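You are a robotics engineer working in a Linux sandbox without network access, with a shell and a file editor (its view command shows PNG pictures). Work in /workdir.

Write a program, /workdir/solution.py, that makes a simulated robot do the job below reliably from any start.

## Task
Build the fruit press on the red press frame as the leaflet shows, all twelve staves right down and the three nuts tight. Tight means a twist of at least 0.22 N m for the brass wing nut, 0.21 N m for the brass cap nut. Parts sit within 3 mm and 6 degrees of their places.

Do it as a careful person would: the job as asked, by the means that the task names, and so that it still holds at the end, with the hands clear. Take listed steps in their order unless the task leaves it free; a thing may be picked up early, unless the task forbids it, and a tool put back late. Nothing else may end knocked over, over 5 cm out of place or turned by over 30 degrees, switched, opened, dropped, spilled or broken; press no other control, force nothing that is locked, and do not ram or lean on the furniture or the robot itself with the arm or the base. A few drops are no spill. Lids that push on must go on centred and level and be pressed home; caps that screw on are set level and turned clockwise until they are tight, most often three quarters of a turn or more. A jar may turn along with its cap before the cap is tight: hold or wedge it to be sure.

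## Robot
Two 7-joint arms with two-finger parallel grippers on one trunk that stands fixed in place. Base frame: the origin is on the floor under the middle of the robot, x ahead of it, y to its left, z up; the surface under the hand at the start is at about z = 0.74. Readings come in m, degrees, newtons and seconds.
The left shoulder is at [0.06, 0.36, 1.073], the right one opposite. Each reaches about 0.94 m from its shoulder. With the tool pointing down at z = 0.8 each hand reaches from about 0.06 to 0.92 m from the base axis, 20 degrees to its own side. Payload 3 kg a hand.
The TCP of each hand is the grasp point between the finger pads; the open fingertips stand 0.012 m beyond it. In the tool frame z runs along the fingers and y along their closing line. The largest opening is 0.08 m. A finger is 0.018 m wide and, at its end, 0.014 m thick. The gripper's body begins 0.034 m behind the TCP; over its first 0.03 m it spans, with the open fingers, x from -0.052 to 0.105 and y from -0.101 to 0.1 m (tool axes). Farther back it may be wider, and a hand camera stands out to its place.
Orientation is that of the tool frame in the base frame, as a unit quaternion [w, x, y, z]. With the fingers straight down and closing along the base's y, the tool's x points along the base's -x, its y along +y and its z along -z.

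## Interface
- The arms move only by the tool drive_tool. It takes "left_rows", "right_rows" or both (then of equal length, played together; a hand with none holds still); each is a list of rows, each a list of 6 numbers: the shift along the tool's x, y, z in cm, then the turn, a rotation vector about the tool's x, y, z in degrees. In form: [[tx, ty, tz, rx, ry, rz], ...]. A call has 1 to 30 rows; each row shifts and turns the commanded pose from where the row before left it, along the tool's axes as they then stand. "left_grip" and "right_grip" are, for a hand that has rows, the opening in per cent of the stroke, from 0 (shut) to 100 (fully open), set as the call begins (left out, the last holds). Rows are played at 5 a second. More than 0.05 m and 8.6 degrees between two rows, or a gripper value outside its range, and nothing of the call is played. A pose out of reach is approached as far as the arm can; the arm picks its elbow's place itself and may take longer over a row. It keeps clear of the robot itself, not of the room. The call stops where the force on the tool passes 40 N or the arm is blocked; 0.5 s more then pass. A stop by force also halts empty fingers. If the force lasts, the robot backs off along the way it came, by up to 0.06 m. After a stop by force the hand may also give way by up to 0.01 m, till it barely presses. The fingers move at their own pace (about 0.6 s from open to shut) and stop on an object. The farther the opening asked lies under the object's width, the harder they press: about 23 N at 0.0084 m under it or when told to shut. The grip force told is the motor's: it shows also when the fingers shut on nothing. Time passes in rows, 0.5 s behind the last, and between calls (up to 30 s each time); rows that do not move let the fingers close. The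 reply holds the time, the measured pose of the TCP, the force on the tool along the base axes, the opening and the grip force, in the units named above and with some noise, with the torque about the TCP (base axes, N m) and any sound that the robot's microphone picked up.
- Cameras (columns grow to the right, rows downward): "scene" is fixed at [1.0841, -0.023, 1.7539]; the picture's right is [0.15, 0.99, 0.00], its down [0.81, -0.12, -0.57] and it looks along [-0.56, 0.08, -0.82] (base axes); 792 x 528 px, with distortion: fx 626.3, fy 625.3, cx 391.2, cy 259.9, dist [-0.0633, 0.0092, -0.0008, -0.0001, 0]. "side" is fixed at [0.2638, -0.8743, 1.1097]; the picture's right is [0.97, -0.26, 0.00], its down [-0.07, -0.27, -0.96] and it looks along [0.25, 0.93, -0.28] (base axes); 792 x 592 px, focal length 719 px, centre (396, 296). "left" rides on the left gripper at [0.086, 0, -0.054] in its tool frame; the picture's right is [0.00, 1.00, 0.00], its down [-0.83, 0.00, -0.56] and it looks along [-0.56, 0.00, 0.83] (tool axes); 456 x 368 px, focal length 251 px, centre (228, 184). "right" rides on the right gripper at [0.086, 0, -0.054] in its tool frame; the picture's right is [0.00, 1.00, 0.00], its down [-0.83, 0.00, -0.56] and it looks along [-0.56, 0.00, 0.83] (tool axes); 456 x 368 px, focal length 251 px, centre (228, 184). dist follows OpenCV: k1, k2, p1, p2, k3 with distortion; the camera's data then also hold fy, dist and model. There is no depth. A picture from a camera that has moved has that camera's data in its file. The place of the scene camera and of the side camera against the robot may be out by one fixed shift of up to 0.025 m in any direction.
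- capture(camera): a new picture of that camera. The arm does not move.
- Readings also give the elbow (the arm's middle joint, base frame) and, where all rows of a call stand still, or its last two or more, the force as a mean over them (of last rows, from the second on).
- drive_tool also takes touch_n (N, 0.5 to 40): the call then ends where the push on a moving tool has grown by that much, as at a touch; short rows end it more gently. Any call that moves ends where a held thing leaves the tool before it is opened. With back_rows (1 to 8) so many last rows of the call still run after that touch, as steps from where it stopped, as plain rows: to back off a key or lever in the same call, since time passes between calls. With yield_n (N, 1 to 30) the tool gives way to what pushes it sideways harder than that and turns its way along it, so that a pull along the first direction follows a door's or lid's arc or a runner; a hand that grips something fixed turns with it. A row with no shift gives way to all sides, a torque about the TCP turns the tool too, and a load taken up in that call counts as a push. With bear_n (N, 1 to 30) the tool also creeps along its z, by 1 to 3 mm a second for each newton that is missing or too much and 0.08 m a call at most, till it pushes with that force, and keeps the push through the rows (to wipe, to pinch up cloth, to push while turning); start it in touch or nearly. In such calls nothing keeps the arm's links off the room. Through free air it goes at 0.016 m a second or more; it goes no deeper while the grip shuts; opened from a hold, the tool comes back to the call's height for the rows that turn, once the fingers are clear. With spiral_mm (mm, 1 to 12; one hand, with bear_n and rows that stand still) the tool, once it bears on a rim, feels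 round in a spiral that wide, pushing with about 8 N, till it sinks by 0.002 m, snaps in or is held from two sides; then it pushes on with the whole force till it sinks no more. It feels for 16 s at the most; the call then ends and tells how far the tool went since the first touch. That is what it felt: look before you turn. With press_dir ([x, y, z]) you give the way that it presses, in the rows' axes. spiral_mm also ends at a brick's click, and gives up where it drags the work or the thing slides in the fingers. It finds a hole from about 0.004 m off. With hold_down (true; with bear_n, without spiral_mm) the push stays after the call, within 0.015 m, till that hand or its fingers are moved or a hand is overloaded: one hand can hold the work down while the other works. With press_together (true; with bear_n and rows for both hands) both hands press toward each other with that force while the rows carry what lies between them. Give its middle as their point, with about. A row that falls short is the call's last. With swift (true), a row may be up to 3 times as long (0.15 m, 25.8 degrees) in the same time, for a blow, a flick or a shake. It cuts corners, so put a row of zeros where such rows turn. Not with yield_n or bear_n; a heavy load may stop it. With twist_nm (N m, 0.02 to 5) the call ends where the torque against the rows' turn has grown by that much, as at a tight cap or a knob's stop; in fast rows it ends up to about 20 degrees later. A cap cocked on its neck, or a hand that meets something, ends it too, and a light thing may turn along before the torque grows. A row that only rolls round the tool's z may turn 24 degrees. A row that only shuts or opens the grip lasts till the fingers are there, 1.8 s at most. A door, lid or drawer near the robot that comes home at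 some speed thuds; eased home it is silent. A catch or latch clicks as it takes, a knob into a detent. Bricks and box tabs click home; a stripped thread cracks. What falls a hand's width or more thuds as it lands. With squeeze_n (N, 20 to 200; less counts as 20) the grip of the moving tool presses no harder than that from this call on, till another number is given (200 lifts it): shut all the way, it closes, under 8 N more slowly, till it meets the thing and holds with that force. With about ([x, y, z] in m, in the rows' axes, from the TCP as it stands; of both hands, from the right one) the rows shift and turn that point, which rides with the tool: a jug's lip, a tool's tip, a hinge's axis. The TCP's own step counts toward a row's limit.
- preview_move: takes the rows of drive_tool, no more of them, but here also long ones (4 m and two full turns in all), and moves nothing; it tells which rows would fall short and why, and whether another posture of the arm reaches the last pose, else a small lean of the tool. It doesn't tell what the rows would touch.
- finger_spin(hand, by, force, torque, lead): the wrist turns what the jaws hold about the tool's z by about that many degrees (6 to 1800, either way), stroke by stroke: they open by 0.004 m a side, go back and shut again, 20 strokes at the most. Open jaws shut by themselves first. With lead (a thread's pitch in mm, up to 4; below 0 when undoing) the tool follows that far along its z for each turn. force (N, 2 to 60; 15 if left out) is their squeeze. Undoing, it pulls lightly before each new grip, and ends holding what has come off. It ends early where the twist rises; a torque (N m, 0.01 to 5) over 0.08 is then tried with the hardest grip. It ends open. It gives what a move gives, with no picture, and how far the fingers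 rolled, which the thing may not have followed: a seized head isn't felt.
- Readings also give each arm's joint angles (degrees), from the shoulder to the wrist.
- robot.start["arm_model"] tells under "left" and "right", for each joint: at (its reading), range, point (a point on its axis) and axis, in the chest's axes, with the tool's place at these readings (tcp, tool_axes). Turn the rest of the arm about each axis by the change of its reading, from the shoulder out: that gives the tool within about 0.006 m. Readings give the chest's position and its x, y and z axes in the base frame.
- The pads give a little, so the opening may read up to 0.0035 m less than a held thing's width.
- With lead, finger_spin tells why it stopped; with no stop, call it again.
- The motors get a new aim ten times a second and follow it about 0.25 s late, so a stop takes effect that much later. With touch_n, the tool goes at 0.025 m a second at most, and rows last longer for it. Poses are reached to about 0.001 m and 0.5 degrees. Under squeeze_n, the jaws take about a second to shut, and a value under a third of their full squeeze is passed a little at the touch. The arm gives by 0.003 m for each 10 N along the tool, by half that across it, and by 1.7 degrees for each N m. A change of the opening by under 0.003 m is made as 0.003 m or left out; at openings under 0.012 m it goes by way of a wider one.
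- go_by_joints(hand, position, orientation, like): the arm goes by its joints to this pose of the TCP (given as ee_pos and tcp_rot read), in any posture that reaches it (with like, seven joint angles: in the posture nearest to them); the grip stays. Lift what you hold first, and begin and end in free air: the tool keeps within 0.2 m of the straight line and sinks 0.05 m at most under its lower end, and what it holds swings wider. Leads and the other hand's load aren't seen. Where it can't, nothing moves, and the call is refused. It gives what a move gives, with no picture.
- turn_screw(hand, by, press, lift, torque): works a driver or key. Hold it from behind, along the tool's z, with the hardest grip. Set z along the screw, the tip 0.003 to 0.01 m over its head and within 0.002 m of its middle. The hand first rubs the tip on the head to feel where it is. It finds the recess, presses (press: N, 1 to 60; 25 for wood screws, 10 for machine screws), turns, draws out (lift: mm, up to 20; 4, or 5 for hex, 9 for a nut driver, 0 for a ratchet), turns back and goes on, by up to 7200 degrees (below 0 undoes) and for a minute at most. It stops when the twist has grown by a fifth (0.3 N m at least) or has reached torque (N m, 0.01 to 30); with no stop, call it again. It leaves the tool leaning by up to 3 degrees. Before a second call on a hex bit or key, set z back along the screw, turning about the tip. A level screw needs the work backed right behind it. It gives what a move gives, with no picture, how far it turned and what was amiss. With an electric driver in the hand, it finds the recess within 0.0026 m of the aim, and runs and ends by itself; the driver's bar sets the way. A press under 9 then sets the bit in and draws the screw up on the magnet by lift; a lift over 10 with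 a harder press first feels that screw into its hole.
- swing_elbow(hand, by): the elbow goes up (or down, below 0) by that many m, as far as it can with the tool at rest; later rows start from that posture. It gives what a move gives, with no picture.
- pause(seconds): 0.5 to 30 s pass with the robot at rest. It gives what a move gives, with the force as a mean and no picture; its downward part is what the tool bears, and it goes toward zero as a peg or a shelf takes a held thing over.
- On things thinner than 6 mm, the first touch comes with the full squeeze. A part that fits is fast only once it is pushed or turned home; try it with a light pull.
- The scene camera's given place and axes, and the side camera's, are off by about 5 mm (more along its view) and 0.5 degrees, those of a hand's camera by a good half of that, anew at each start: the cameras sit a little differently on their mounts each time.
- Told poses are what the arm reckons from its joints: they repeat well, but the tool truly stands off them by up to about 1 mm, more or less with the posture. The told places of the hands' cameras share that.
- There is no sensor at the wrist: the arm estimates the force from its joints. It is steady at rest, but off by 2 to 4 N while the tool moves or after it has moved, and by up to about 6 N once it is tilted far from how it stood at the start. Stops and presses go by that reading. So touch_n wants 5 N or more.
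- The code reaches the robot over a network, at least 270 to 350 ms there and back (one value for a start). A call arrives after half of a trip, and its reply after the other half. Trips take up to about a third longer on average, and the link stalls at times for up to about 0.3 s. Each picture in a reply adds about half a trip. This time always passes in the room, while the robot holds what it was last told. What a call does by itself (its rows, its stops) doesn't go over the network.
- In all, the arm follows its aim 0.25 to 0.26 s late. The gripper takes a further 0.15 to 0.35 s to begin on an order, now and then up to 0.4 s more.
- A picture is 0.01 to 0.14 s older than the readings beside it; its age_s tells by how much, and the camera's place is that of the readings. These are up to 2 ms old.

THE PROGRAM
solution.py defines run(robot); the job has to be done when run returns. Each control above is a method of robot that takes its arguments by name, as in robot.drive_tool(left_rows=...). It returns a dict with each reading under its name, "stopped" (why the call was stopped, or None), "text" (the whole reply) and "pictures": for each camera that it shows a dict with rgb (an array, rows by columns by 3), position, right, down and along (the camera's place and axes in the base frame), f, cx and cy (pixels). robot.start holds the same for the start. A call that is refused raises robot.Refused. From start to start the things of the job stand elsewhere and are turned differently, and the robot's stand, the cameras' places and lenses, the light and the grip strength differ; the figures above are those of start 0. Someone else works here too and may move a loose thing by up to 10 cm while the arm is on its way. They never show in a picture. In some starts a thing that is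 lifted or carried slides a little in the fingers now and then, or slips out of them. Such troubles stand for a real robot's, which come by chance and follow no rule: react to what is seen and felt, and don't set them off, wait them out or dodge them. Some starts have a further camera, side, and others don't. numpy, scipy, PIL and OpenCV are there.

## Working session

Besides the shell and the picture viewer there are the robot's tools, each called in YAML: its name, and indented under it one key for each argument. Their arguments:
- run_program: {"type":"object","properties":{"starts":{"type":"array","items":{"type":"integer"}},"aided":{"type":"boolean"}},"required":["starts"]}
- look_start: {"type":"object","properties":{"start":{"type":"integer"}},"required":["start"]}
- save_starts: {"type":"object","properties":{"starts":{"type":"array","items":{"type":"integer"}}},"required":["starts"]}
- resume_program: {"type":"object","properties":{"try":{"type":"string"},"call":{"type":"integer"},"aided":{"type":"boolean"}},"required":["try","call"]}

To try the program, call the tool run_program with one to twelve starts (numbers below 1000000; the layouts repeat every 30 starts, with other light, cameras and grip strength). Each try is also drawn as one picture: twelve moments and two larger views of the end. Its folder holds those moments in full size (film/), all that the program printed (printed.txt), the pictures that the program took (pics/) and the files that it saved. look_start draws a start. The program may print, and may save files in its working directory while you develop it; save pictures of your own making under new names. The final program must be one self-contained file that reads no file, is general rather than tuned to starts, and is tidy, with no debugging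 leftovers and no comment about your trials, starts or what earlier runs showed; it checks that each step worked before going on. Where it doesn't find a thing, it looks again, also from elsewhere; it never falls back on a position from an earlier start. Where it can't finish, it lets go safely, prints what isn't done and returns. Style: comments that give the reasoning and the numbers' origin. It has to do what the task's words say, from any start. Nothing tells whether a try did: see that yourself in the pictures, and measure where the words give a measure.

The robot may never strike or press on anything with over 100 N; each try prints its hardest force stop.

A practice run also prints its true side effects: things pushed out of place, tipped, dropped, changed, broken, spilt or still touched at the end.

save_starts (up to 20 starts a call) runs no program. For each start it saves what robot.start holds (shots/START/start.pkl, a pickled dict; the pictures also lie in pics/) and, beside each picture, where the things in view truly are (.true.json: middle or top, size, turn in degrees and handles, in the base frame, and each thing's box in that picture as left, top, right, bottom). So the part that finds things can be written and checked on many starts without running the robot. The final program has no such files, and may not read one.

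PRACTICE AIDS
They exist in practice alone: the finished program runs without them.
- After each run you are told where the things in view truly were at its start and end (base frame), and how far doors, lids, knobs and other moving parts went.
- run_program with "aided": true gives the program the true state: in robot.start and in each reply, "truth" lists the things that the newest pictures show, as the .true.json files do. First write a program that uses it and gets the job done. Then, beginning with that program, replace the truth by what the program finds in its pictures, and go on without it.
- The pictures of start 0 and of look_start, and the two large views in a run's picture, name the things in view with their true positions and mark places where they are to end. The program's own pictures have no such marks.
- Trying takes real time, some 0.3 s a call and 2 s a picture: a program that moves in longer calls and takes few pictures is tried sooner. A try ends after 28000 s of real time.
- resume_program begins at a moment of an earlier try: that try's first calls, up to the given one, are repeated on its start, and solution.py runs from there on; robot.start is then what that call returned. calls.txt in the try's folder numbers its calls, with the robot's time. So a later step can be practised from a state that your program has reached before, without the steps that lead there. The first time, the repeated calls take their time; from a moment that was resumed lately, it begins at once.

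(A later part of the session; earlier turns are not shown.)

```bash
cd /workdir; cat src/d_arm.py src/e_bench.py
```

```text
# --------------------------------------------------------------------------
# The arms.
# --------------------------------------------------------------------------

FINGERS_DOWN = turn(Y * 180)
# The hand camera's place on the tool by the data sheet; calibration corrects it.
NOMINAL_MOUNT = from_axes(Y, (-0.8268, 0, -0.5625), (-0.5625, 0, 0.8268), (0.086, 0, -0.054))
STROKE = 0.08
STILL = [0.0] * 6
REACH = 0.77    # from the shoulder, level, with the fingers down and room to rise
TOUCH = 10      # N: the force reading wanders by up to 4 N while the arm moves


class Trouble(Exception):
    """A step did not work out."""


def hand_pose(position, yaw=0.0, pitch=0.0):
    """Fingers down. At yaw 0 the camera is on the robot's side of them; a
    pitch below 0 raises it until, at -34, it looks straight down."""
    return shift(*position) @ turn(Z * yaw) @ turn(Y * -pitch) @ FINGERS_DOWN


def lifted(pose, height):
    return shift(z=height) @ pose


def between(start, end, step, degrees=8.0, extra_turns=0):
    """Poses along a straight line, start left out. The turn is split into a
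    lean and a roll about the tool's z, so the roll can go the long way round."""
    change = inv(start) @ end
    axis = np.cross(Z, change[:3, 2])
    lean = unit(axis) * tilt_of(change) if norm(axis) > 1e-9 else np.zeros(3)
    roll = yaw_of(turn(-lean) @ change) + 360 * extra_turns
    travel = place_of(end) - place_of(start)
    count = max(1, int(np.ceil(max(norm(travel) / step, np.hypot(norm(lean), roll) / degrees))))
    return [shift(*(travel * share)) @ start @ turn(lean * share) @ turn(Z * roll * share)
            for share in np.arange(1, count + 1) / count]


class Arm:
    def __init__(self, robot, side):
        self.robot, self.side = robot, side
        self.sign = 1 if side == "left" else -1
        model = robot.start["arm_model"][side]
        chest = from_axes(*robot.start["chest axes"], robot.start["chest position"])
        self.zero = np.array(model["at"])
        self.limits = np.array(model["range"])
        self.pivots = apply(chest, model["point"])
        self.axes = np.array(model["axis"]) @ chest[:3, :3].T
        self.axes /= np.linalg.norm(self.axes, axis=1, keepdims=True)
        self.zero_pose = chest @ from_axes(*model["tool_axes"], model["tcp"])
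        self.roll_sign = np.sign(self.axes[6] @ self.zero_pose[:3, 2])
        self.skin = hand_skin(self.sign)
        self.mount = NOMINAL_MOUNT
        self.load = None            # the Thing in the fingers
        self.hold = np.eye(4)       # its pose in the tool's frame
        self.held_gap = 0.0         # the opening with which it was taken
        self.read(robot.start)

    def read(self, reply):
        w, x, y, z = reply[self.side + "_tcp_rot"]
        self.pose = shift(*reply[self.side + "_ee_pos"])
        self.pose[:3, :3] = Rotation.from_quat([x, y, z, w]).as_matrix()
        self.joints = np.array(reply[self.side + "_joint angles"])
        self.gap = reply[self.side + "_finger_gap"]
        self.force = np.array(reply[self.side + "_force"])
        self.torque = np.array(reply[self.side + "_ft_torque"])
        self.stopped = reply["stopped"]
        self.reply = reply
        if self.load:
            self.load.pose = self.pose @ self.hold

    # ---- kinematics, to foresee reach, joint ends and the links' whereabouts

    def forward(self, joints):
        """The tool's pose and each joint's point and axis."""
        turns = Rotation.from_rotvec(self.axes * (joints - self.zero)[:, None], degrees=True)
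        rotation, origin = np.eye(3), np.zeros(3)
        pivots, axes = np.zeros((7, 3)), np.zeros((7, 3))
        for k, matrix in enumerate(turns.as_matrix()):
            pivots[k], axes[k] = rotation @ self.pivots[k] + origin, rotation @ self.axes[k]
            rotation = rotation @ matrix
            origin = pivots[k] - rotation @ self.pivots[k]
        moved = shift(*origin)
        moved[:3, :3] = rotation
        return moved @ self.zero_pose, pivots, axes

    def solve(self, goal, joints, rounds=6, tidy=0.0):
        """Joint angles near the given ones that reach goal, or None. With
        tidy the elbow is also drawn toward the upright plane of the arm."""
        for _ in range(rounds):
            pose, pivots, axes = self.forward(joints)
            error = np.r_[place_of(goal) - place_of(pose), 0.3 * np.radians(rotvec_of(goal @ inv(pose)))]
            if norm(error) < 0.0005 and tidy * abs(joints[2]) < 0.5:
                break
            jacobian = np.vstack([np.cross(axes, place_of(pose) - pivots).T, 0.3 * axes.T])
            inverse = jacobian.T @ np.linalg.inv(jacobian @ jacobian.T + 1e-4 * np.eye(6))
            wish = -tidy * joints * (np.arange(7) == 2)
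            step = np.degrees(inverse @ error) + wish - inverse @ jacobian @ wish
            joints = joints + step * min(1.0, 25.0 / max(np.abs(step).max(), 1e-9))
        return joints if norm(error) < 0.002 else None

    def stretch(self, place):
        return norm((place - self.pivots[0])[:2])

    def slack(self, joints):
        """Degrees to the nearest joint end. An all but straight elbow counts as one."""
        if joints is None:
            return -1.0
        return float(min((joints - self.limits[:, 0]).min(), (self.limits[:, 1] - joints).min() + 2,
                         joints[3] - 36.0))

    def natural(self, pose):
        """The elbow-up joint angles for a pose, the wrist's roll nearest its
        middle; None if there are none with 6 degrees to spare."""
        out = place_of(pose) - self.pivots[0]
        guess = np.array([-self.sign * np.degrees(np.arctan2(out[1], out[0])), 15, 0, 120, 0, 50, 0.0])
        start = self.forward(guess)[0]
        for waypoint in between(start, pose, 0.15, 30.0):
            guess = self.solve(waypoint, guess, 8, 0.5)
            if guess is None:
                return None
        middle = self.limits[6].mean()
        guess[6] = middle + wrap(guess[6] - middle)
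        return guess if self.slack(guess) > 6.0 else None

    def balls(self, pose, joints, gap, loaded=True):
        """Hand, fingers, wrist, forearm and load as points with radii."""
        _, pivots, axes = self.forward(joints)
        wrist, elbow = pivots[5], pivots[3]
        # The forearm holds the wrist from the right, with a dome on that side.
        dome = -0.06 * np.sign(self.axes[5, 1]) * axes[5]
        links = np.array([apply(pose, Z * -0.2), apply(pose, Z * -0.25), (apply(pose, Z * -0.21) + wrist) / 2,
                          wrist, wrist + dome, wrist + dome + 0.25 * (elbow - wrist),
                          wrist + 0.6 * (elbow - wrist), elbow])
        skin = [self.skin, finger_skin(round(gap, 3))]
        if self.load and loaded:
            skin.append(apply(self.hold, shape_skin(self.load.shape)))
        skin = apply(pose, np.vstack(skin))
        return np.vstack([skin, links]), np.r_[np.zeros(len(skin)), 0.048, 0.048, 0.052, 0.054, 0.054, 0.06, 0.07, 0.08]

    # ---- motion

    def drive(self, rows, opening=None, **options):
        """Plays rows, 30 to a call; tells whether they ran to their end."""
        if opening is not None:
            options[self.side + "_grip"] = float(np.clip(100 * opening / STROKE, 0, 100))
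        options = {name: value for name, value in options.items() if value is not None}
        for first in range(0, len(rows), 30):
            part = [[float(value) for value in row] for row in rows[first:first + 30]]
            try:
                self.read(self.robot.drive_tool(**{self.side + "_rows": part}, **options))
            except self.robot.Refused as refusal:
                raise Trouble(f"a move was refused: {refusal}") from refusal
            if self.load and self.gap < self.held_gap / 3:
                lost, self.load = self.load, None
                raise Trouble(f"the {lost.kind} slipped out of the {self.side} hand")
            if self.stopped:
                return False
        return True

    def follow(self, poses, opening=None, rest=2, **options):
        """Moves through poses, then rests: the arm is 0.25 s behind its aim."""
        steps = [inv(a) @ b for a, b in zip([self.pose] + poses, poses)]
        rows = [[*(place_of(step) * 100), *rotvec_of(step)] for step in steps]
        return self.drive(rows + [STILL] * rest, opening, **options)

    def slide(self, vector, step=0.01, opening=None, rest=2, **options):
        """Shifts the commanded pose by a vector of the base frame."""
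        count = max(1, int(np.ceil(norm(vector) / step)))
        row = [*(self.pose[:3, :3].T @ vector * 100 / count), 0, 0, 0]
        return self.drive([row] * count + [STILL] * rest, opening, **options)

    def roll_room(self, way=1):
        """How far the wrist can still roll clockwise, seen from above (or, with -1, back)."""
        return abs(self.limits[6, int(way * self.roll_sign > 0)] - self.joints[6]) - 14.0

    def roll(self, degrees, step=20.0, rest=2, **options):
        """Rolls about the fingers' axis, and tells how far it really went."""
        count = max(1, int(np.ceil(abs(degrees) / step)))
        pose, wrist = self.pose, self.joints[6]
        self.drive([[0, 0, 0, 0, 0, degrees / count]] * count + [STILL] * rest, **options)
        rough = self.roll_sign * (self.joints[6] - wrist)
        return rough + wrap(yaw_of(inv(pose) @ self.pose) - rough)

    def set_grip(self, opening, **options):
        """The fingers need up to 0.75 s to start and 0.6 s to travel."""
        self.drive([STILL] * 5, opening, **options)

    def look(self):
        picture = self.robot.capture(camera=self.side)["pictures"][self.side]
        return View(picture, self)


# --------------------------------------------------------------------------
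# The bench: what stands where, and how a hand gets about among it.
# --------------------------------------------------------------------------

TABLE = 0.74
# A part that is really there rates 0.55 to 0.85, and mere clutter under 0.4.
RATING_FOUND = 0.48
# Large parts first: once known, they can't be taken for small ones.
LOOSE_PARTS = ("head", "cage", "handle", "cap nut", "wing nut", "wing nut", "collar", "collar")


class Bench:
    def __init__(self, robot):
        self.robot = robot
        self.arms = [Arm(robot, "left"), Arm(robot, "right")]
        self.things = [Thing("pedestal", shift(0.06, arm.sign * 0.36, 1.073), "fixed") for arm in self.arms]
        self.frame = None
        self.table = TABLE
        self.active = None

    def others(self, *left_out):
        return [thing for thing in self.things if thing not in left_out]

    def all_of(self, kind, state=None):
        return [thing for thing in self.things if thing.kind == kind and state in (None, thing.state)]

    def arm_at(self, place):
        """The arm on whose side a place lies."""
        return self.arms[int(place[1] < 0)]

    # ---- getting about

    def route(self, arm, goal, gap):
        """Poses up, across and down to goal, or None. The way across is the lowest
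        one that stays 15 mm off everything, which covers the arm's lag. A long
        way also clears the tallest loose part, wherever that may stand by now."""
        target = arm.natural(goal)
        if target is None:
            return None
        things, step = self.others(arm.load), 0.03 if arm.load else 0.042
        lowest = min(arm.pose[2, 3], goal[2, 3])
        if norm((place_of(goal) - place_of(arm.pose))[:2]) > 0.12:
            hanging = arm.pose[2, 3] - arm.balls(arm.pose, arm.joints, gap)[0][:, 2].min()
            lowest = max(lowest, self.table + SPINDLE_TOP * MM + 0.015 + hanging)
        for height in lowest + np.arange(0.0, 0.4, 0.02):
            up, over = (lifted(pose, max(0.0, height - pose[2, 3])) for pose in (arm.pose, goal))
            start = joints = arm.solve(up, arm.joints, 12)
            for pose in between(up, over, 0.1, 20.0):
                joints = None if joints is None else arm.solve(pose, joints, 8)
            if joints is None:
                continue
            # Of the ways round, take the one that the wrist's last joint has room for.
            turns, joints = round(arm.roll_sign * (target[6] - joints[6]) / 360), start
            for pose in between(up, over, 0.02, 8.0, turns):
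                joints = arm.solve(pose, joints)
                if arm.slack(joints) < 0 or clearance(*arm.balls(pose, joints, gap), things, 0.015) < 0.015:
                    break
            else:
                # A row at rest at each corner keeps the lagging arm from cutting it.
                rise = between(arm.pose, up, step) + [up] if height > arm.pose[2, 3] + MM else []
                sink = [over] + between(over, goal, 0.025) if height > goal[2, 3] + MM else []
                return rise + between(up, over, step, 8.0, turns) + sink
        return None

    def travel(self, arm, goal, opening=None):
        """Takes a hand through free air to goal; the other one makes room first."""
        if self.active is not arm:
            self.park(self.arms[arm is self.arms[0]])
            self.active = arm
        self.fly(arm, goal, opening)

    def fly(self, arm, goal, opening=None):
        poses = self.route(arm, goal, max(arm.gap, opening or 0.0))
        if poses is None:
            raise Trouble(f"the {arm.side} hand has no free way")
        if not arm.follow(poses, opening):
            raise Trouble(f"the {arm.side} hand was stopped on its way: {arm.stopped}")
        miss = inv(goal) @ arm.pose
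        if norm(place_of(miss)) > 0.008 or norm(rotvec_of(miss)) > 3.0:
            raise Trouble(f"the {arm.side} hand fell short of its goal")

    def park(self, arm):
        rest = hand_pose((0.42, arm.sign * 0.58, self.table + 0.41))
        if norm(place_of(rest) - place_of(arm.pose)) > 0.02:
            self.fly(arm, rest)

    # ---- looking

    def look_at(self, arm, target, distance, yaw, pitch):
        """A picture with target in its middle, or None if the hand can't get there.
        The yaw counts from the arm's own side."""
        pose = hand_pose((0, 0, 0), arm.sign * yaw, pitch)
        pose = shift(*(target - apply(pose @ arm.mount, Z * distance))) @ pose
        joints = arm.natural(pose)
        if (joints is None or clearance(*arm.balls(pose, joints, STROKE), self.things) < 0.02
                or self.route(arm, pose, STROKE) is None):
            return None
        self.travel(arm, pose, STROKE)
        return arm.look()

    def look_round(self, arm):
        """Pictures of the arm's own side of the table, then of the frame from round
        about: seen from several sides, it shows how the camera sits on the hand."""
        views = [self.look_at(arm, apply(self.frame.pose, (x, arm.sign * y, 0.02)), *stance)
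                 for x, y, *stance in ((0, 0.4, 0.45, 0, -25), (-0.05, 0, 0.42, 0, -25),
                                       (0, 0, 0.42, -45, 0), (0, 0, 0.42, -100, -5))]
        return [view for view in views if view]

    def survey(self):
        """Finds the frame, calibrates both hand cameras on it and finds all parts."""
        self.things, self.frame, views = self.all_of("pedestal"), None, []
        for arm in self.arms:
            views += [self.first_look(arm), *self.look_round(arm)]
        self.calibrate(views)
        middle = place_of(self.frame.pose)
        for leaflet in find("leaflet", views, self.things, middle + 0.3 * X, 0.25, 1):
            if leaflet.rating > RATING_FOUND:
                self.things.append(Thing("leaflet", leaflet.pose, "fixed"))
        missing = []
        for kind in LOOSE_PARTS:
            found = find(kind, views, self.things, middle, 0.75, 1 if kind in ("head", "cage") else 3)
            say('survey', kind, [(np.round((thing.middle - middle)[:2] / MM), round(float(thing.rating), 2)) for thing in found], found and found[0].upright)  #DEV
            if found and found[0].rating > RATING_FOUND:
                self.things.append(found[0])
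            else:
                missing.append(Thing(kind, self.frame.pose))
        for thing in missing:
            self.search(thing)
            self.things.append(thing)

    def first_look(self, arm):
        for y in (0.1, -0.1, 0.3):
            view = self.look_at(arm, np.array([0.5, arm.sign * y, TABLE]), 0.52, 0, -25)
            if view is None or calibrate_on_pads(view) < 0.55:
                continue
            if self.frame is None:
                found = find("frame", [view], self.things, np.array([0.55, 0, TABLE]), 0.45, 1)
                if not found or found[0].edges < 0.55:
                    continue
                self.frame = Thing("frame", found[0].pose, "fixed")
                self.things.append(self.frame)
                self.add_racks()
            return view
        raise Trouble("the press frame was not found")

    def add_racks(self):
        for side in (1, -1):
            rack = Thing("rack", self.frame.pose @ at_mm(RACK_X, side * RACK_Y), "fixed")
            self.things.append(rack)
            self.things += [Thing("stave", rack.pose @ at_mm((k - 2.5) * RACK_PITCH, 0, RACK_FLOOR))
                            for k in range(6)]

    def calibrate(self, views):
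        """One fit of both mounts and of the frame with its racks. Each picture may
        also be off by itself, as the told poses are."""
        rig = [thing for thing in self.things if thing.kind in ("frame", "rack", "stave")]
        for reaches in ((5, 3), (3, 2, 1.5)):
            mounts, frame = [arm.mount for arm in self.arms], self.frame.pose

            def mount(x, view):
                k = self.arms.index(view.arm)
                return mounts[k] @ nudge(x[6 * k:6 * k + 6])

            def move(x):
                return frame @ nudge([*x[12:15], 0, 0, x[15]]) @ inv(frame)

            def seen(x, k, thing):
                camera = at_mm(*x[16 + 3 * k:19 + 3 * k]) @ views[k].tool @ mount(x, views[k])
                return inv(camera) @ move(x) @ thing.pose

            sights = [(view, thing.shape, functools.partial(seen, k=k, thing=thing), view.blockers(self.others(thing)))
                      for k, view in enumerate(views) for thing in rig if thing.kind != "stave"]
            sights += [(view, pad_shape(view.gap), lambda x, view=view: inv(mount(x, view)), [])
                       for view in {view.arm: view for view in views[::-1]}.values()]
            fit = Fit(sights, [2, 2, 2, 0.5, 0.5, 0.5] * 2 + [5, 5, 3, 1] + [0.4] * 3 * len(views), reaches)
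            for view in {view.arm: view for view in views}.values():
                view.arm.mount = mount(fit.x, view)
            for thing in rig:
                thing.pose = move(fit.x) @ thing.pose
        self.table = self.frame.pose[2, 3]
        say('calibrated', place_of(self.frame.pose) / MM, round(yaw_of(self.frame.pose), 2), round(fit.match, 2), len(views))  #DEV
        if fit.match < 0.55:
            raise Trouble("the cameras could not be calibrated on the frame")

    def spot(self, thing, views, reach):
        """Updates a loose thing's pose if the pictures show it within reach of
        where it was; tells whether they do."""
        others = self.others(thing)
        seen = [recognise(thing, views, others)] if thing.pose[2, 3] < self.table + 0.02 else []
        # A poor match may be only a part of the thing, or a nut that lies otherwise.
        if not seen or seen[0].rating < 0.6 or thing.kind == "wing nut":
            seen += find(thing.kind, views, others, np.array([*thing.middle[:2], self.table]), reach, 2)
        best = max(seen, key=lambda candidate: candidate.rating, default=None)
        say('spot', thing.kind, [round(float(candidate.rating), 2) for candidate in seen], best and mmdeg(inv(thing.pose) @ best.pose))  #DEV
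        if best is None or best.rating < RATING_FOUND:
            return False
        thing.pose = best.pose
        return True

    def search(self, thing):
        """Looks for a thing that is not where it was: round that place first, then
        all over the table, and low enough to see in under the tray."""
        places = [np.array([*thing.middle[:2], self.table])]
        places += [apply(self.frame.pose, (x, y, 0)) for y in (0.08, 0.42, -0.08, -0.42) for x in (-0.14, 0.14)]
        for place in places:
            arm = self.arm_at(place)
            views = [self.look_at(arm, place, *stance) for stance in ((0.36, 0, -25), (0.4, -50, 5), (0.36, -110, -15))]
            views = [view for view in views if view]
            if views and self.spot(thing, views, 0.15 + norm(place - thing.middle)):
                return
        raise Trouble(f"the {thing.kind} was not found")

    def review(self):
        """Checks where all loose things are, as someone may have moved one."""
        views = [view for arm in self.arms for view in self.look_round(arm)]
        for thing in self.things:
            if thing.state == "loose" and views:
                self.spot(thing, views, 0.3)
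```

```bash
cd /workdir; cat src/f_grips.py src/g_hands.py
```

```text
# --------------------------------------------------------------------------
# Where each part belongs, and the ways to hold it.
# --------------------------------------------------------------------------

HOVER = 0.05    # from this far back, the hand's camera has a grip's place in its middle


@dataclasses.dataclass
class Grip:
    """A way to hold a part: the tool's pose in the part's frame, the part's
    width there, the opening to come with, and a price (0 for the best way)."""
    pose: np.ndarray
    width: float
    opening: float
    price: float = 0.0
    slant: bool = False     # the hand comes in along its fingers, not from above
    rough: bool = False     # the part may turn as the fingers shut

    def back(self, tool):
        return -tool[:3, 2] if self.slant else Z

    def fits(self, gap):
        """The pads give by up to 3.5 mm."""
        return gap > 1.5 * MM if self.rough else -4 * MM < gap - self.width < 2 * MM


def grips_from_above(x, z, yaws, width, opening, about=0.0, price=0.0, lean=0.0):
    """Grips at (x, 0, z) mm of a part, turned by about round its z. At yaw 0 the
    fingers close along y; a lean above 0 is away from the camera."""
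    return [Grip(turn(Z * about) @ hand_pose((x * MM, 0, z * MM), yaw, -lean), width * MM, opening * MM, price)
            for yaw in yaws]


def finger_drop(lean):
    """How far (mm) the fingers' lowest corner is under the TCP."""
    return FINGERTIP * np.cos(np.radians(lean)) + 9 * abs(np.sin(np.radians(lean)))


@dataclasses.dataclass
class Part:
    """A kind of part: its seats on the frame, the turn after which it sits the same,
    how far (mm) over its seat it first meets something, and its grips when upright."""
    seats: list
    period: int
    entry: float
    grips: list


def on_posts(z):
    return [at_mm(0, side * POST_Y, z) for side in (1, -1)]


HEAD_SEAT = POST_SHOULDER - BAR_FOOT
PARTS = {
    # Held across the double wall of the top hoop, at one of the slots.
    "cage": Part([at_mm(z=TRAY_FLOOR) @ turn(Z * 90)], 180, PIN_TOP - TRAY_FLOOR,
                 [grip for k in range(12)
                  for grip in grips_from_above(SLOT_RADIUS, CAGE_TOP - 8, (90, -90), 15, 36, 15 + 30 * k)]),
    "stave": Part([turn(Z * (15 + 30 * k)) @ at_mm(SLOT_RADIUS, 0, TRAY_FLOOR) for k in range(12)], 180, CAGE_TOP,
                  grips_from_above(0, STAVE_LENGTH - 9, (90, -90), 10, 26)),
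    # By the spindle's square, best closing along the bar: the camera then sees both holes.
    "head": Part([at_mm(z=HEAD_SEAT) @ turn(Z * 90)], 180, POST_TOP - POST_SHOULDER,
                 grips_from_above(0, SQUARE_FOOT + FINGERTIP, (90, -90), 10, 34)
                 + grips_from_above(0, SQUARE_FOOT + FINGERTIP, (0, 180), 10, 34, price=1.0)),
    # The small parts are held with the fingertips just over whatever they rest on.
    "collar": Part(on_posts(HEAD_SEAT + BAR_TOP), 15, POST_TOP - HEAD_SEAT - BAR_TOP,
                   grips_from_above(0, FINGERTIP + 1, range(0, 360, 15), 24, 36)),
    "wing nut": Part(on_posts(HEAD_SEAT + BAR_TOP + COLLAR_TOP), 30, POST_TOP - HEAD_SEAT - BAR_TOP - COLLAR_TOP,
                     grips_from_above(0, FINGERTIP + 2, (0, 180), 17, 30)),
    # Across the hub's corners, between the arms; close to the robot the hand has to lean.
    "handle": Part([at_mm(z=HEAD_SEAT + SQUARE_FOOT)], 90, SPINDLE_TOP - SQUARE_FOOT,
                   [grip for lean in (0, 15, -15) for grip in grips_from_above(
                       0, finger_drop(lean) + 1, (45, 135, 225, 315), 39.6, 56, price=abs(lean) / 30, lean=lean)]),
    "cap nut": Part([at_mm(z=HEAD_SEAT + SQUARE_FOOT + HANDLE_TOP)], 36, SPINDLE_TOP - SQUARE_FOOT - HANDLE_TOP,
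                    grips_from_above(0, CAP_TOP - 3, range(0, 360, 36), 27.5, 42)),
}
SMALL = ("collar", "wing nut", "cap nut")


def grip_on_wing_tips(lean, camera):
    """For a wing nut on its side, whose y is up. The hand leans toward the nut's
    top, with its camera on that side (1) or on the other one (-1). The fingers'
    lowest corner all but touches the table, and the tips come as far inside both
    of its edges as that allows."""
    cos, sin = np.cos(np.radians(lean)), np.sin(np.radians(lean))
    along, under = -(cos * Y + sin * Z), cos * Z - sin * Y
    inside = (HUB_RADIUS - 0.3) / (cos + sin)
    place = WING_TIP_Z * Z - (FINGERTIP - inside) * along - (9 - inside) * under
    return Grip(from_axes(camera * under, np.cross(along, camera * under), along, place * MM), 0.0412, 0.054)


# At the table the hand can lean 20 degrees toward its camera and 48 away from it.
# Swung from one to the other, it raises a lying wing nut by 68 degrees. Let go on
# its foot's rim, the nut drops the last 22 by itself: it would tip back from 42.
RAISING_GRIPS = [grip_on_wing_tips(20, 1), grip_on_wing_tips(48, -1)]
NEARLY_STANDING = at_mm(z=HUB_RADIUS * np.sin(np.radians(22))) @ turn(X * 22)


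def proper_grips(thing):
    """The grips that get a part further toward its seat."""
    if thing.upright:
        return PARTS[thing.kind].grips
    return RAISING_GRIPS if thing.kind == "wing nut" else []


@functools.cache
def rough_grips(kind, upright):
    """Every other way, aslant or by the pads' corners, to get a small part out of
    a tight place: those where the pads meet its widest spot squarely."""
    if kind not in SMALL:
        return []
    rest = next(pose for pose, _ in LOOKS[kind].rests if (tilt_of(pose) < 20) == upright)
    outline, grips = apply(rest, SHAPES[kind].points) / MM, []
    for yaw, lean, rise, ahead in itertools.product(range(0, 360, 10), (0, -10, 10, -20, 20, 34, 48), (1, 5, 12),
                                                    (0, -4, 4, -8, 8, -12, 12, -17, 17)):
        tool = turn(Z * yaw) @ hand_pose((ahead * MM, 0, (finger_drop(lean) + rise) * MM), 0, -lean)
        x, y, z = apply(inv(tool), outline * MM).T / MM
        depth = np.minimum(8.7 - np.abs(x), np.minimum(11.0 - z, z + 5.5))      # inside the pads' outline
        near = depth > -3
        if not near.any():
            continue
        ends = [near & (y > y[near].max() - 0.25), near & (y < y[near].min() + 0.25)]
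        margin, width = min(depth[end].max() for end in ends), np.ptp(y[near])
        skew = max(max(values[a].min() - values[b].max() for a, b in (ends, ends[::-1])) for values in (x, z))
        if margin > 1.2 and skew < 0.25 * width and width > 3:
            pose = inv(rest) @ tool @ at_mm(y=(y.min() + y.max()) / 2)
            price = float(0.3 + 0.8 * ramp(margin, 4, 1) + abs(lean) / 200 + ramp(skew, 0, 0.5 * width))
            grips += [Grip(pose, width * MM, (np.ptp(y) + 6) * MM, price + 0.1 * slant, slant, True)
                      for slant in ((False, True) if lean > 10 else (False,))]
    return grips


# --------------------------------------------------------------------------
# Taking a part up, setting it down and fitting it in.
# --------------------------------------------------------------------------

DEAR = 1.0      # a grip of this price comes within 3 mm of something, or near a joint's end


@dataclasses.dataclass
class Plan:
    arm: Arm
    grip: Grip
    goal: np.ndarray
    first: float        # the price of taking the part
    total: float        # and of putting it at its goal as well


class Hands(Bench):
    def __init__(self, robot):
        super().__init__(robot)
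        self.trying = []        # the tool's pose in the grip that is being tried
        self.missed = []        # and in those that ended in trouble

    # ---- planning

    def price(self, arm, pose, gap, things, back=Z):
        """What a pose of the hand costs, come to along back and from high above: 0
        if it is easy, 1 or so near a joint's end or an obstacle, or infinite."""
        skin = apply(pose, np.vstack([arm.skin, finger_skin(round(gap, 3))]))
        # A few of the hand's points rule most poses out at little cost.
        if skin[:, 2].min() < self.table - MM or any(
                clearance(skin[::every], 0.0, things, MM) < 0.5 * MM for every in (11, 1)):
            return np.inf
        joints = arm.natural(pose)
        if joints is None:
            return np.inf
        across = ramp(arm.sign * (self.frame.pose[1, 3] - pose[1, 3]), 0.05, 0.35)
        tried = sum(norm(place_of(pose) - place_of(other)) < 0.02 and norm(rotvec_of(inv(pose) @ other)) < 20
                    for other in self.missed)
        price = 0.6 * (across + tried) + (0.2 * abs(joints[6] - arm.limits[6].mean()) + 0.4 * abs(joints[4])) / 180
        # The way in, traced back to the height at which a stave passes over the posts.
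        room, slack = 0.008, arm.slack(joints)
        highs = np.arange(0, max(0.05, self.table + 0.33 - pose[2, 3]), 0.04)
        for far, high in ((0, 0), (0.012, 0), (0.03, 0), *((HOVER, high) for high in highs)):
            station = shift(*(far * back + high * Z)) @ pose
            joints = arm.solve(station, joints, 8)
            slack = min(slack, arm.slack(joints) + 4)
            if slack < 6:
                return np.inf
            room = clearance(*arm.balls(station, joints, gap, False), things, room)
            if room < 0.5 * MM:
                return np.inf
        return float(price + ramp(slack, 25, 6) + 2 * ramp(room, 0.008, 0.0) ** 2)

    def picks(self, thing, grips, things):
        """Yields (price, arm, grip) for the ways to take a thing, the cheap ones first.
        Dear grips are only worked out when the cheaper ones are used up."""
        waiting = []
        for grip in sorted(grips, key=lambda grip: grip.price):
            while waiting and waiting[0][0] < grip.price + 0.3:
                yield waiting.pop(0)
            tool = thing.pose @ grip.pose
            for arm in self.arms:
                price = grip.price + self.price(arm, tool, grip.opening, things, grip.back(tool))
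                if price < np.inf:
                    waiting.append((price + 0.15 * (arm is not self.active), arm, grip))
            waiting.sort(key=lambda pick: pick[0])
        yield from waiting

    def effort(self, thing, things):
        """The price of taking a thing from among these things, in whatever way."""
        grips = proper_grips(thing) + rough_grips(thing.kind, thing.upright)
        return next(self.picks(thing, grips, things), [np.inf])[0]

    def plan(self, thing, grips, goals):
        """A cheap choice of arm, grip and goal, or None."""
        things, known, best = self.others(thing), {}, None
        for first, arm, grip in self.picks(thing, grips, things):
            if best and (first > best.total or len(known) > 120):
                break
            for goal in goals:
                tool = goal @ grip.pose
                key = arm.side, tuple(np.round(tool, 3).ravel())
                if key not in known:
                    known[key] = self.price(arm, tool, grip.width + 0.01, things)
                if first + known[key] < (best.total if best else np.inf):
                    best = Plan(arm, grip, goal, first, first + known[key])
        return best

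    def free_spots(self, thing):
        """Bare places beyond the racks, two on each side, from which an arm can take
        the thing to its seat. The table's edge is 0.26 m before the frame."""
        able = [arm for arm in self.arms if arm.stretch(place_of(thing.seat)) < REACH]
        radius, spots = np.abs(thing.shape.bounds())[:, :2].max(), []
        for side in (1, -1):
            rated = []
            for x, y in itertools.product(np.arange(-0.17, 0.14, 0.05), (0.33, 0.38, 0.43, 0.48)):
                place = apply(self.frame.pose, (x, side * y, 0))
                room = clearance(np.array([place + 0.005 * Z]), 0.0, self.others(thing), 0.11)
                # An arm is most at ease 0.45 m from its shoulder.
                strain = min((abs(arm.stretch(place) - 0.45) for arm in able), default=1.0)
                if room > radius + 0.025 and strain < REACH - 0.47 and norm(place - thing.middle) > 0.06:
                    rated.append((0.3 * strain - room, place))
            spots += [place for _, place in sorted(rated, key=lambda item: item[0])[:2]]
        return spots

    def plan_setting_out(self, thing):
        """A plan that puts a part on a bare place, where it is easily taken again;
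        a lying wing nut is raised on the way if it can be."""
        spots = [flat(*spot, yaw) for spot in self.free_spots(thing) for yaw in range(0, 360, 45)]
        plans = [] if thing.upright else [self.plan(thing, proper_grips(thing), [spot @ NEARLY_STANDING for spot in spots])]
        if not any(plan and plan.first < DEAR for plan in plans):
            goals = [spot @ shift(*-thing.middle[:2], -self.table) @ thing.pose for spot in spots]
            goals = [goal for goal in goals if thing.upright or next(
                self.picks(Thing(thing.kind, goal), proper_grips(thing), self.others(thing)), [np.inf])[0] < 0.6 * DEAR]
            plans.append(self.plan(thing, rough_grips(thing.kind, thing.upright) or proper_grips(thing), goals))
        return min(filter(None, plans), key=lambda plan: plan.first, default=None)

    # ---- taking

    def take(self, thing):
        """Gets a part into a hand, held so that it can go to its seat; gives the plan."""
        part = PARTS[thing.kind]
        goals = [thing.seat @ turn(Z * yaw) for yaw in range(0, 360, part.period)]
        for _ in range(8):
            plan = self.plan(thing, part.grips, goals) if thing.upright else None
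            if plan is None or (thing.kind in SMALL and plan.first > DEAR):
                detour = self.plan_setting_out(thing)
                if detour and not (plan and plan.first < detour.first + 0.3):
                    self.set_out(thing, detour)
                    continue
            if plan is None:
                raise Trouble(f"no hand can take the {thing.kind} to its seat")
            if self.pick(thing, plan):
                return plan
        raise Trouble(f"the {thing.kind} could not be got ready")

    def pick(self, thing, plan):
        """Looks from close by, then grips and lifts; False if the thing is not where
        the plan had it, so that a new plan is needed."""
        arm, grip = plan.arm, plan.grip
        planned = thing.pose @ grip.pose
        self.trying = [planned]
        say('pick', thing.kind, arm.side, f'{plan.first:.2f}/{plan.total:.2f} rough {grip.rough} slant {grip.slant} lean {180 - tilt_of(planned):.0f} yaw {yaw_of(planned @ FINGERS_DOWN):.0f} -> {yaw_of(plan.goal @ grip.pose @ FINGERS_DOWN):.0f}')  #DEV
        self.travel(arm, shift(*grip.back(planned) * HOVER) @ planned, grip.opening)
        view = arm.look()
        if view.share(thing, self.others(thing)) > 0.3 and not self.spot(thing, [view], 0.15):
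            self.search(thing)
            return False
        tool = thing.pose @ grip.pose
        moved = inv(planned) @ tool
        if (norm(place_of(moved)) > 0.006 or norm(rotvec_of(moved)) > 8
                or self.price(arm, tool, grip.opening, self.others(thing), grip.back(tool)) > plan.first + DEAR):
            return False
        self.grasp(arm, thing, grip)
        return True

    def grasp(self, arm, thing, grip):
        tool = thing.pose @ grip.pose
        back = grip.back(tool)
        arm.follow(between(arm.pose, shift(*back * 0.03) @ tool, 0.01, 4.0), rest=1)
        arm.follow(between(arm.pose, tool, 0.005), touch_n=TOUCH)
        miss = place_of(inv(arm.pose) @ tool)
        if norm(miss) < 0.002:
            arm.set_grip(0.0)
            say('grasp', miss / MM, 'gap', arm.gap, arm.force, arm.reply[arm.side + '_grasp_force'])  #DEV
            if grip.fits(arm.gap):
                # The shutting fingers have centred the part between them.
                arm.load, arm.hold, arm.held_gap = thing, shift(miss[0], 0, miss[2]) @ inv(grip.pose), arm.gap
                thing.home = thing.pose
                arm.slide(back * (HOVER if grip.slant else 0.03), 0.012, rest=0)
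                return
            arm.set_grip(grip.opening)
        say('missed', miss / MM, arm.force, arm.stopped)  #DEV
        arm.slide(back * HOVER, 0.012)
        raise Trouble(f"the {thing.kind} could not be gripped")

    def check_hold(self, arm, view):
        """Measures how the load sits in the fingers, and tells how far that has
        changed. It can slide along the pads and turn between them, but hardly
        move in other ways."""
        thing, camera, fingers = arm.load, inv(arm.mount), view.blockers([])

        def fitted(hold):
            fit = Fit([(view, thing.shape, lambda x: camera @ nudge(x) @ hold, fingers)],
                      (2.0, 0.7, 1.0, 1.5, 3.0, 2.0), (4, 3, 2, 1.5))
            return fit.match, nudge(fit.x) @ hold

        match, hold = fitted(arm.hold)
        first = match  #DEV
        offsets, tried = lattice(0.012, 0, 0.015, step=0.7 * MM), []
        for pitch in sorted({*range(-30, 31, 3), *range(-9, 10)}):
            turned = turn(Y * pitch) @ hold
            total, count = view.scan(thing.shape, camera @ turned, offsets @ camera[:3, :3].T, fingers)
            tried.append((total.max() / (count + 10), shift(*offsets[total.argmax()]) @ turned))
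        slid = max((fitted(start) for _, start in sorted(tried, key=lambda item: -item[0])[:4]), key=lambda item: item[0])
        if slid[0] > match + 0.05:
            match, hold = slid
        change = hold @ inv(arm.hold)
        say('hold', thing.kind, mmdeg(change), f'match {first:.2f} {match:.2f} gap {arm.gap}')  #DEV
        arm.hold, thing.pose = hold, arm.pose @ hold
        return norm(place_of(change)) + norm(rotvec_of(change)) * MM

    # ---- putting down

    def release(self, arm, clearance_each_side=0.006):
        arm.load = None
        arm.set_grip(arm.gap + 2 * clearance_each_side)
        arm.slide(HOVER * Z, 0.015)

    def set_down(self, arm, goal):
        """Lets the load go at a pose on the table or in a rack."""
        thing, tool = arm.load, goal @ inv(arm.hold)
        self.travel(arm, lifted(tool, 0.035))
        arm.follow(between(arm.pose, lifted(tool, 0.5 * MM), 0.005), touch_n=TOUCH)
        say('set down', mmdeg(inv(tool) @ arm.pose)[:3], arm.force, arm.stopped)  #DEV
        if arm.pose[2, 3] - tool[2, 3] > 0.007:
            raise Trouble(f"something is in the way of the {thing.kind}")
        self.release(arm, 0.009)

    def set_out(self, thing, plan):
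        if self.pick(thing, plan):
            self.set_down(plan.arm, plan.goal)
            thing.pose = plan.goal if plan.grip.rough or tilt_of(plan.goal) < 5 else plan.goal @ inv(NEARLY_STANDING)
            if not self.spot(thing, [plan.arm.look()], 0.08):
                self.search(thing)

    # ---- fitting in

    def aim(self, view, thing):
        """Where the thing's seat is in the picture that also shows the thing: the
        errors of camera and arm are then the same for both, and drop out."""
        guide = {"cage": self.frame, "head": self.frame, "stave": self.all_of("cage")[0]}.get(thing.kind)
        hiding = self.others(guide)
        if guide is None:
            guide = Thing("stud", lifted(thing.seat, PARTS[thing.kind].entry * MM))
            hiding = [other for other in hiding if other.kind not in ("frame", "head")]
        fit = Fit([(view, guide.shape, lambda x: inv(view.camera) @ at_mm(*x) @ guide.pose, view.blockers(hiding))],
                  (1.5, 1.5, 0.4))
        say('aim', fit.x, fit.doubt, round(fit.match, 2), fit.count)  #DEV
        return at_mm(*fit.x[:2]) if fit.match > 0.4 and fit.count > 15 else np.eye(4)

    def lower(self, arm, goal):
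        """Lowers the load till it bears on something; tells how far over goal that is.
        A stop comes 0.25 s late, so it goes slowly where it may meet something, and it
        aims 10 mm too deep, since the arm gives before it feels the touch."""
        height, entry, rows = (arm.load.pose[2, 3] - goal[2, 3]) / MM, PARTS[arm.load.kind].entry, []
        while height > -10:
            step = 5.0 if 8 < height < entry - 4 else 1.8
            rows.append([*(arm.pose[2, :3] * -step / 10), 0, 0, 0])
            height -= step
        arm.drive(rows + [STILL], touch_n=TOUCH)
        say('lowered', mmdeg(inv(goal) @ arm.load.pose), arm.force, arm.stopped)  #DEV
        return arm.load.pose[2, 3] - goal[2, 3]

    def fit_in(self, arm, goal, proud=0.0):
        """Brings the load over goal and lowers it till it stands proud of that by
        no more than given. Gives the goal as the arm has found it."""
        thing = arm.load
        entry = PARTS[thing.kind].entry * MM
        # From 25 mm over the entry the camera sees in under the load. A stave waits
        # 15 mm further out, where its foot shows against the tray, not against wood.
        aside = 0.015 * unit((place_of(goal) - place_of(self.frame.pose))[:2]) if thing.kind == "stave" else (0, 0)
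        for tries in range(5):
            self.travel(arm, shift(*aside, entry + 0.025) @ goal @ inv(arm.hold))
            view = arm.look()
            if self.check_hold(arm, view) > 0.008:
                continue
            found = self.aim(view, thing) @ goal
            tool = found @ inv(arm.hold)
            arm.follow(between(arm.pose, lifted(tool, entry + 0.02), 0.008, 2.0)
                       + between(lifted(tool, entry + 0.02), lifted(tool, entry + 0.005), 0.008))
            short = self.lower(arm, lifted(found, proud))
            if short > 0.0025 and tries:
                arm.drive([STILL] * 3, bear_n=8, spiral_mm=3)
                say('spiral', mmdeg(inv(found) @ thing.pose), arm.stopped)  #DEV
                short = self.lower(arm, lifted(found, proud))
            # It may seem too deep if it has been pushed up between the fingers.
            if -0.008 < short < 0.0025:
                return found
            arm.slide((found[2, 3] + entry + 0.025 - thing.pose[2, 3]) * Z, 0.008)
        raise Trouble(f"the {thing.kind} does not go into its place")

    def let_go(self):
        """After trouble: a loose load goes back where it came from, or failing that
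        straight down, and the hand rises clear."""
        arm = self.active
        if arm is None:
            return
        if arm.load and arm.load.state == "loose":
            thing = arm.load
            try:
                self.set_down(arm, thing.home)
                thing.pose = thing.home
            except Trouble:
                if arm.load:
                    arm.slide((self.table - thing.pose[2, 3]) * Z, 0.005, touch_n=TOUCH)
        self.release(arm)
```

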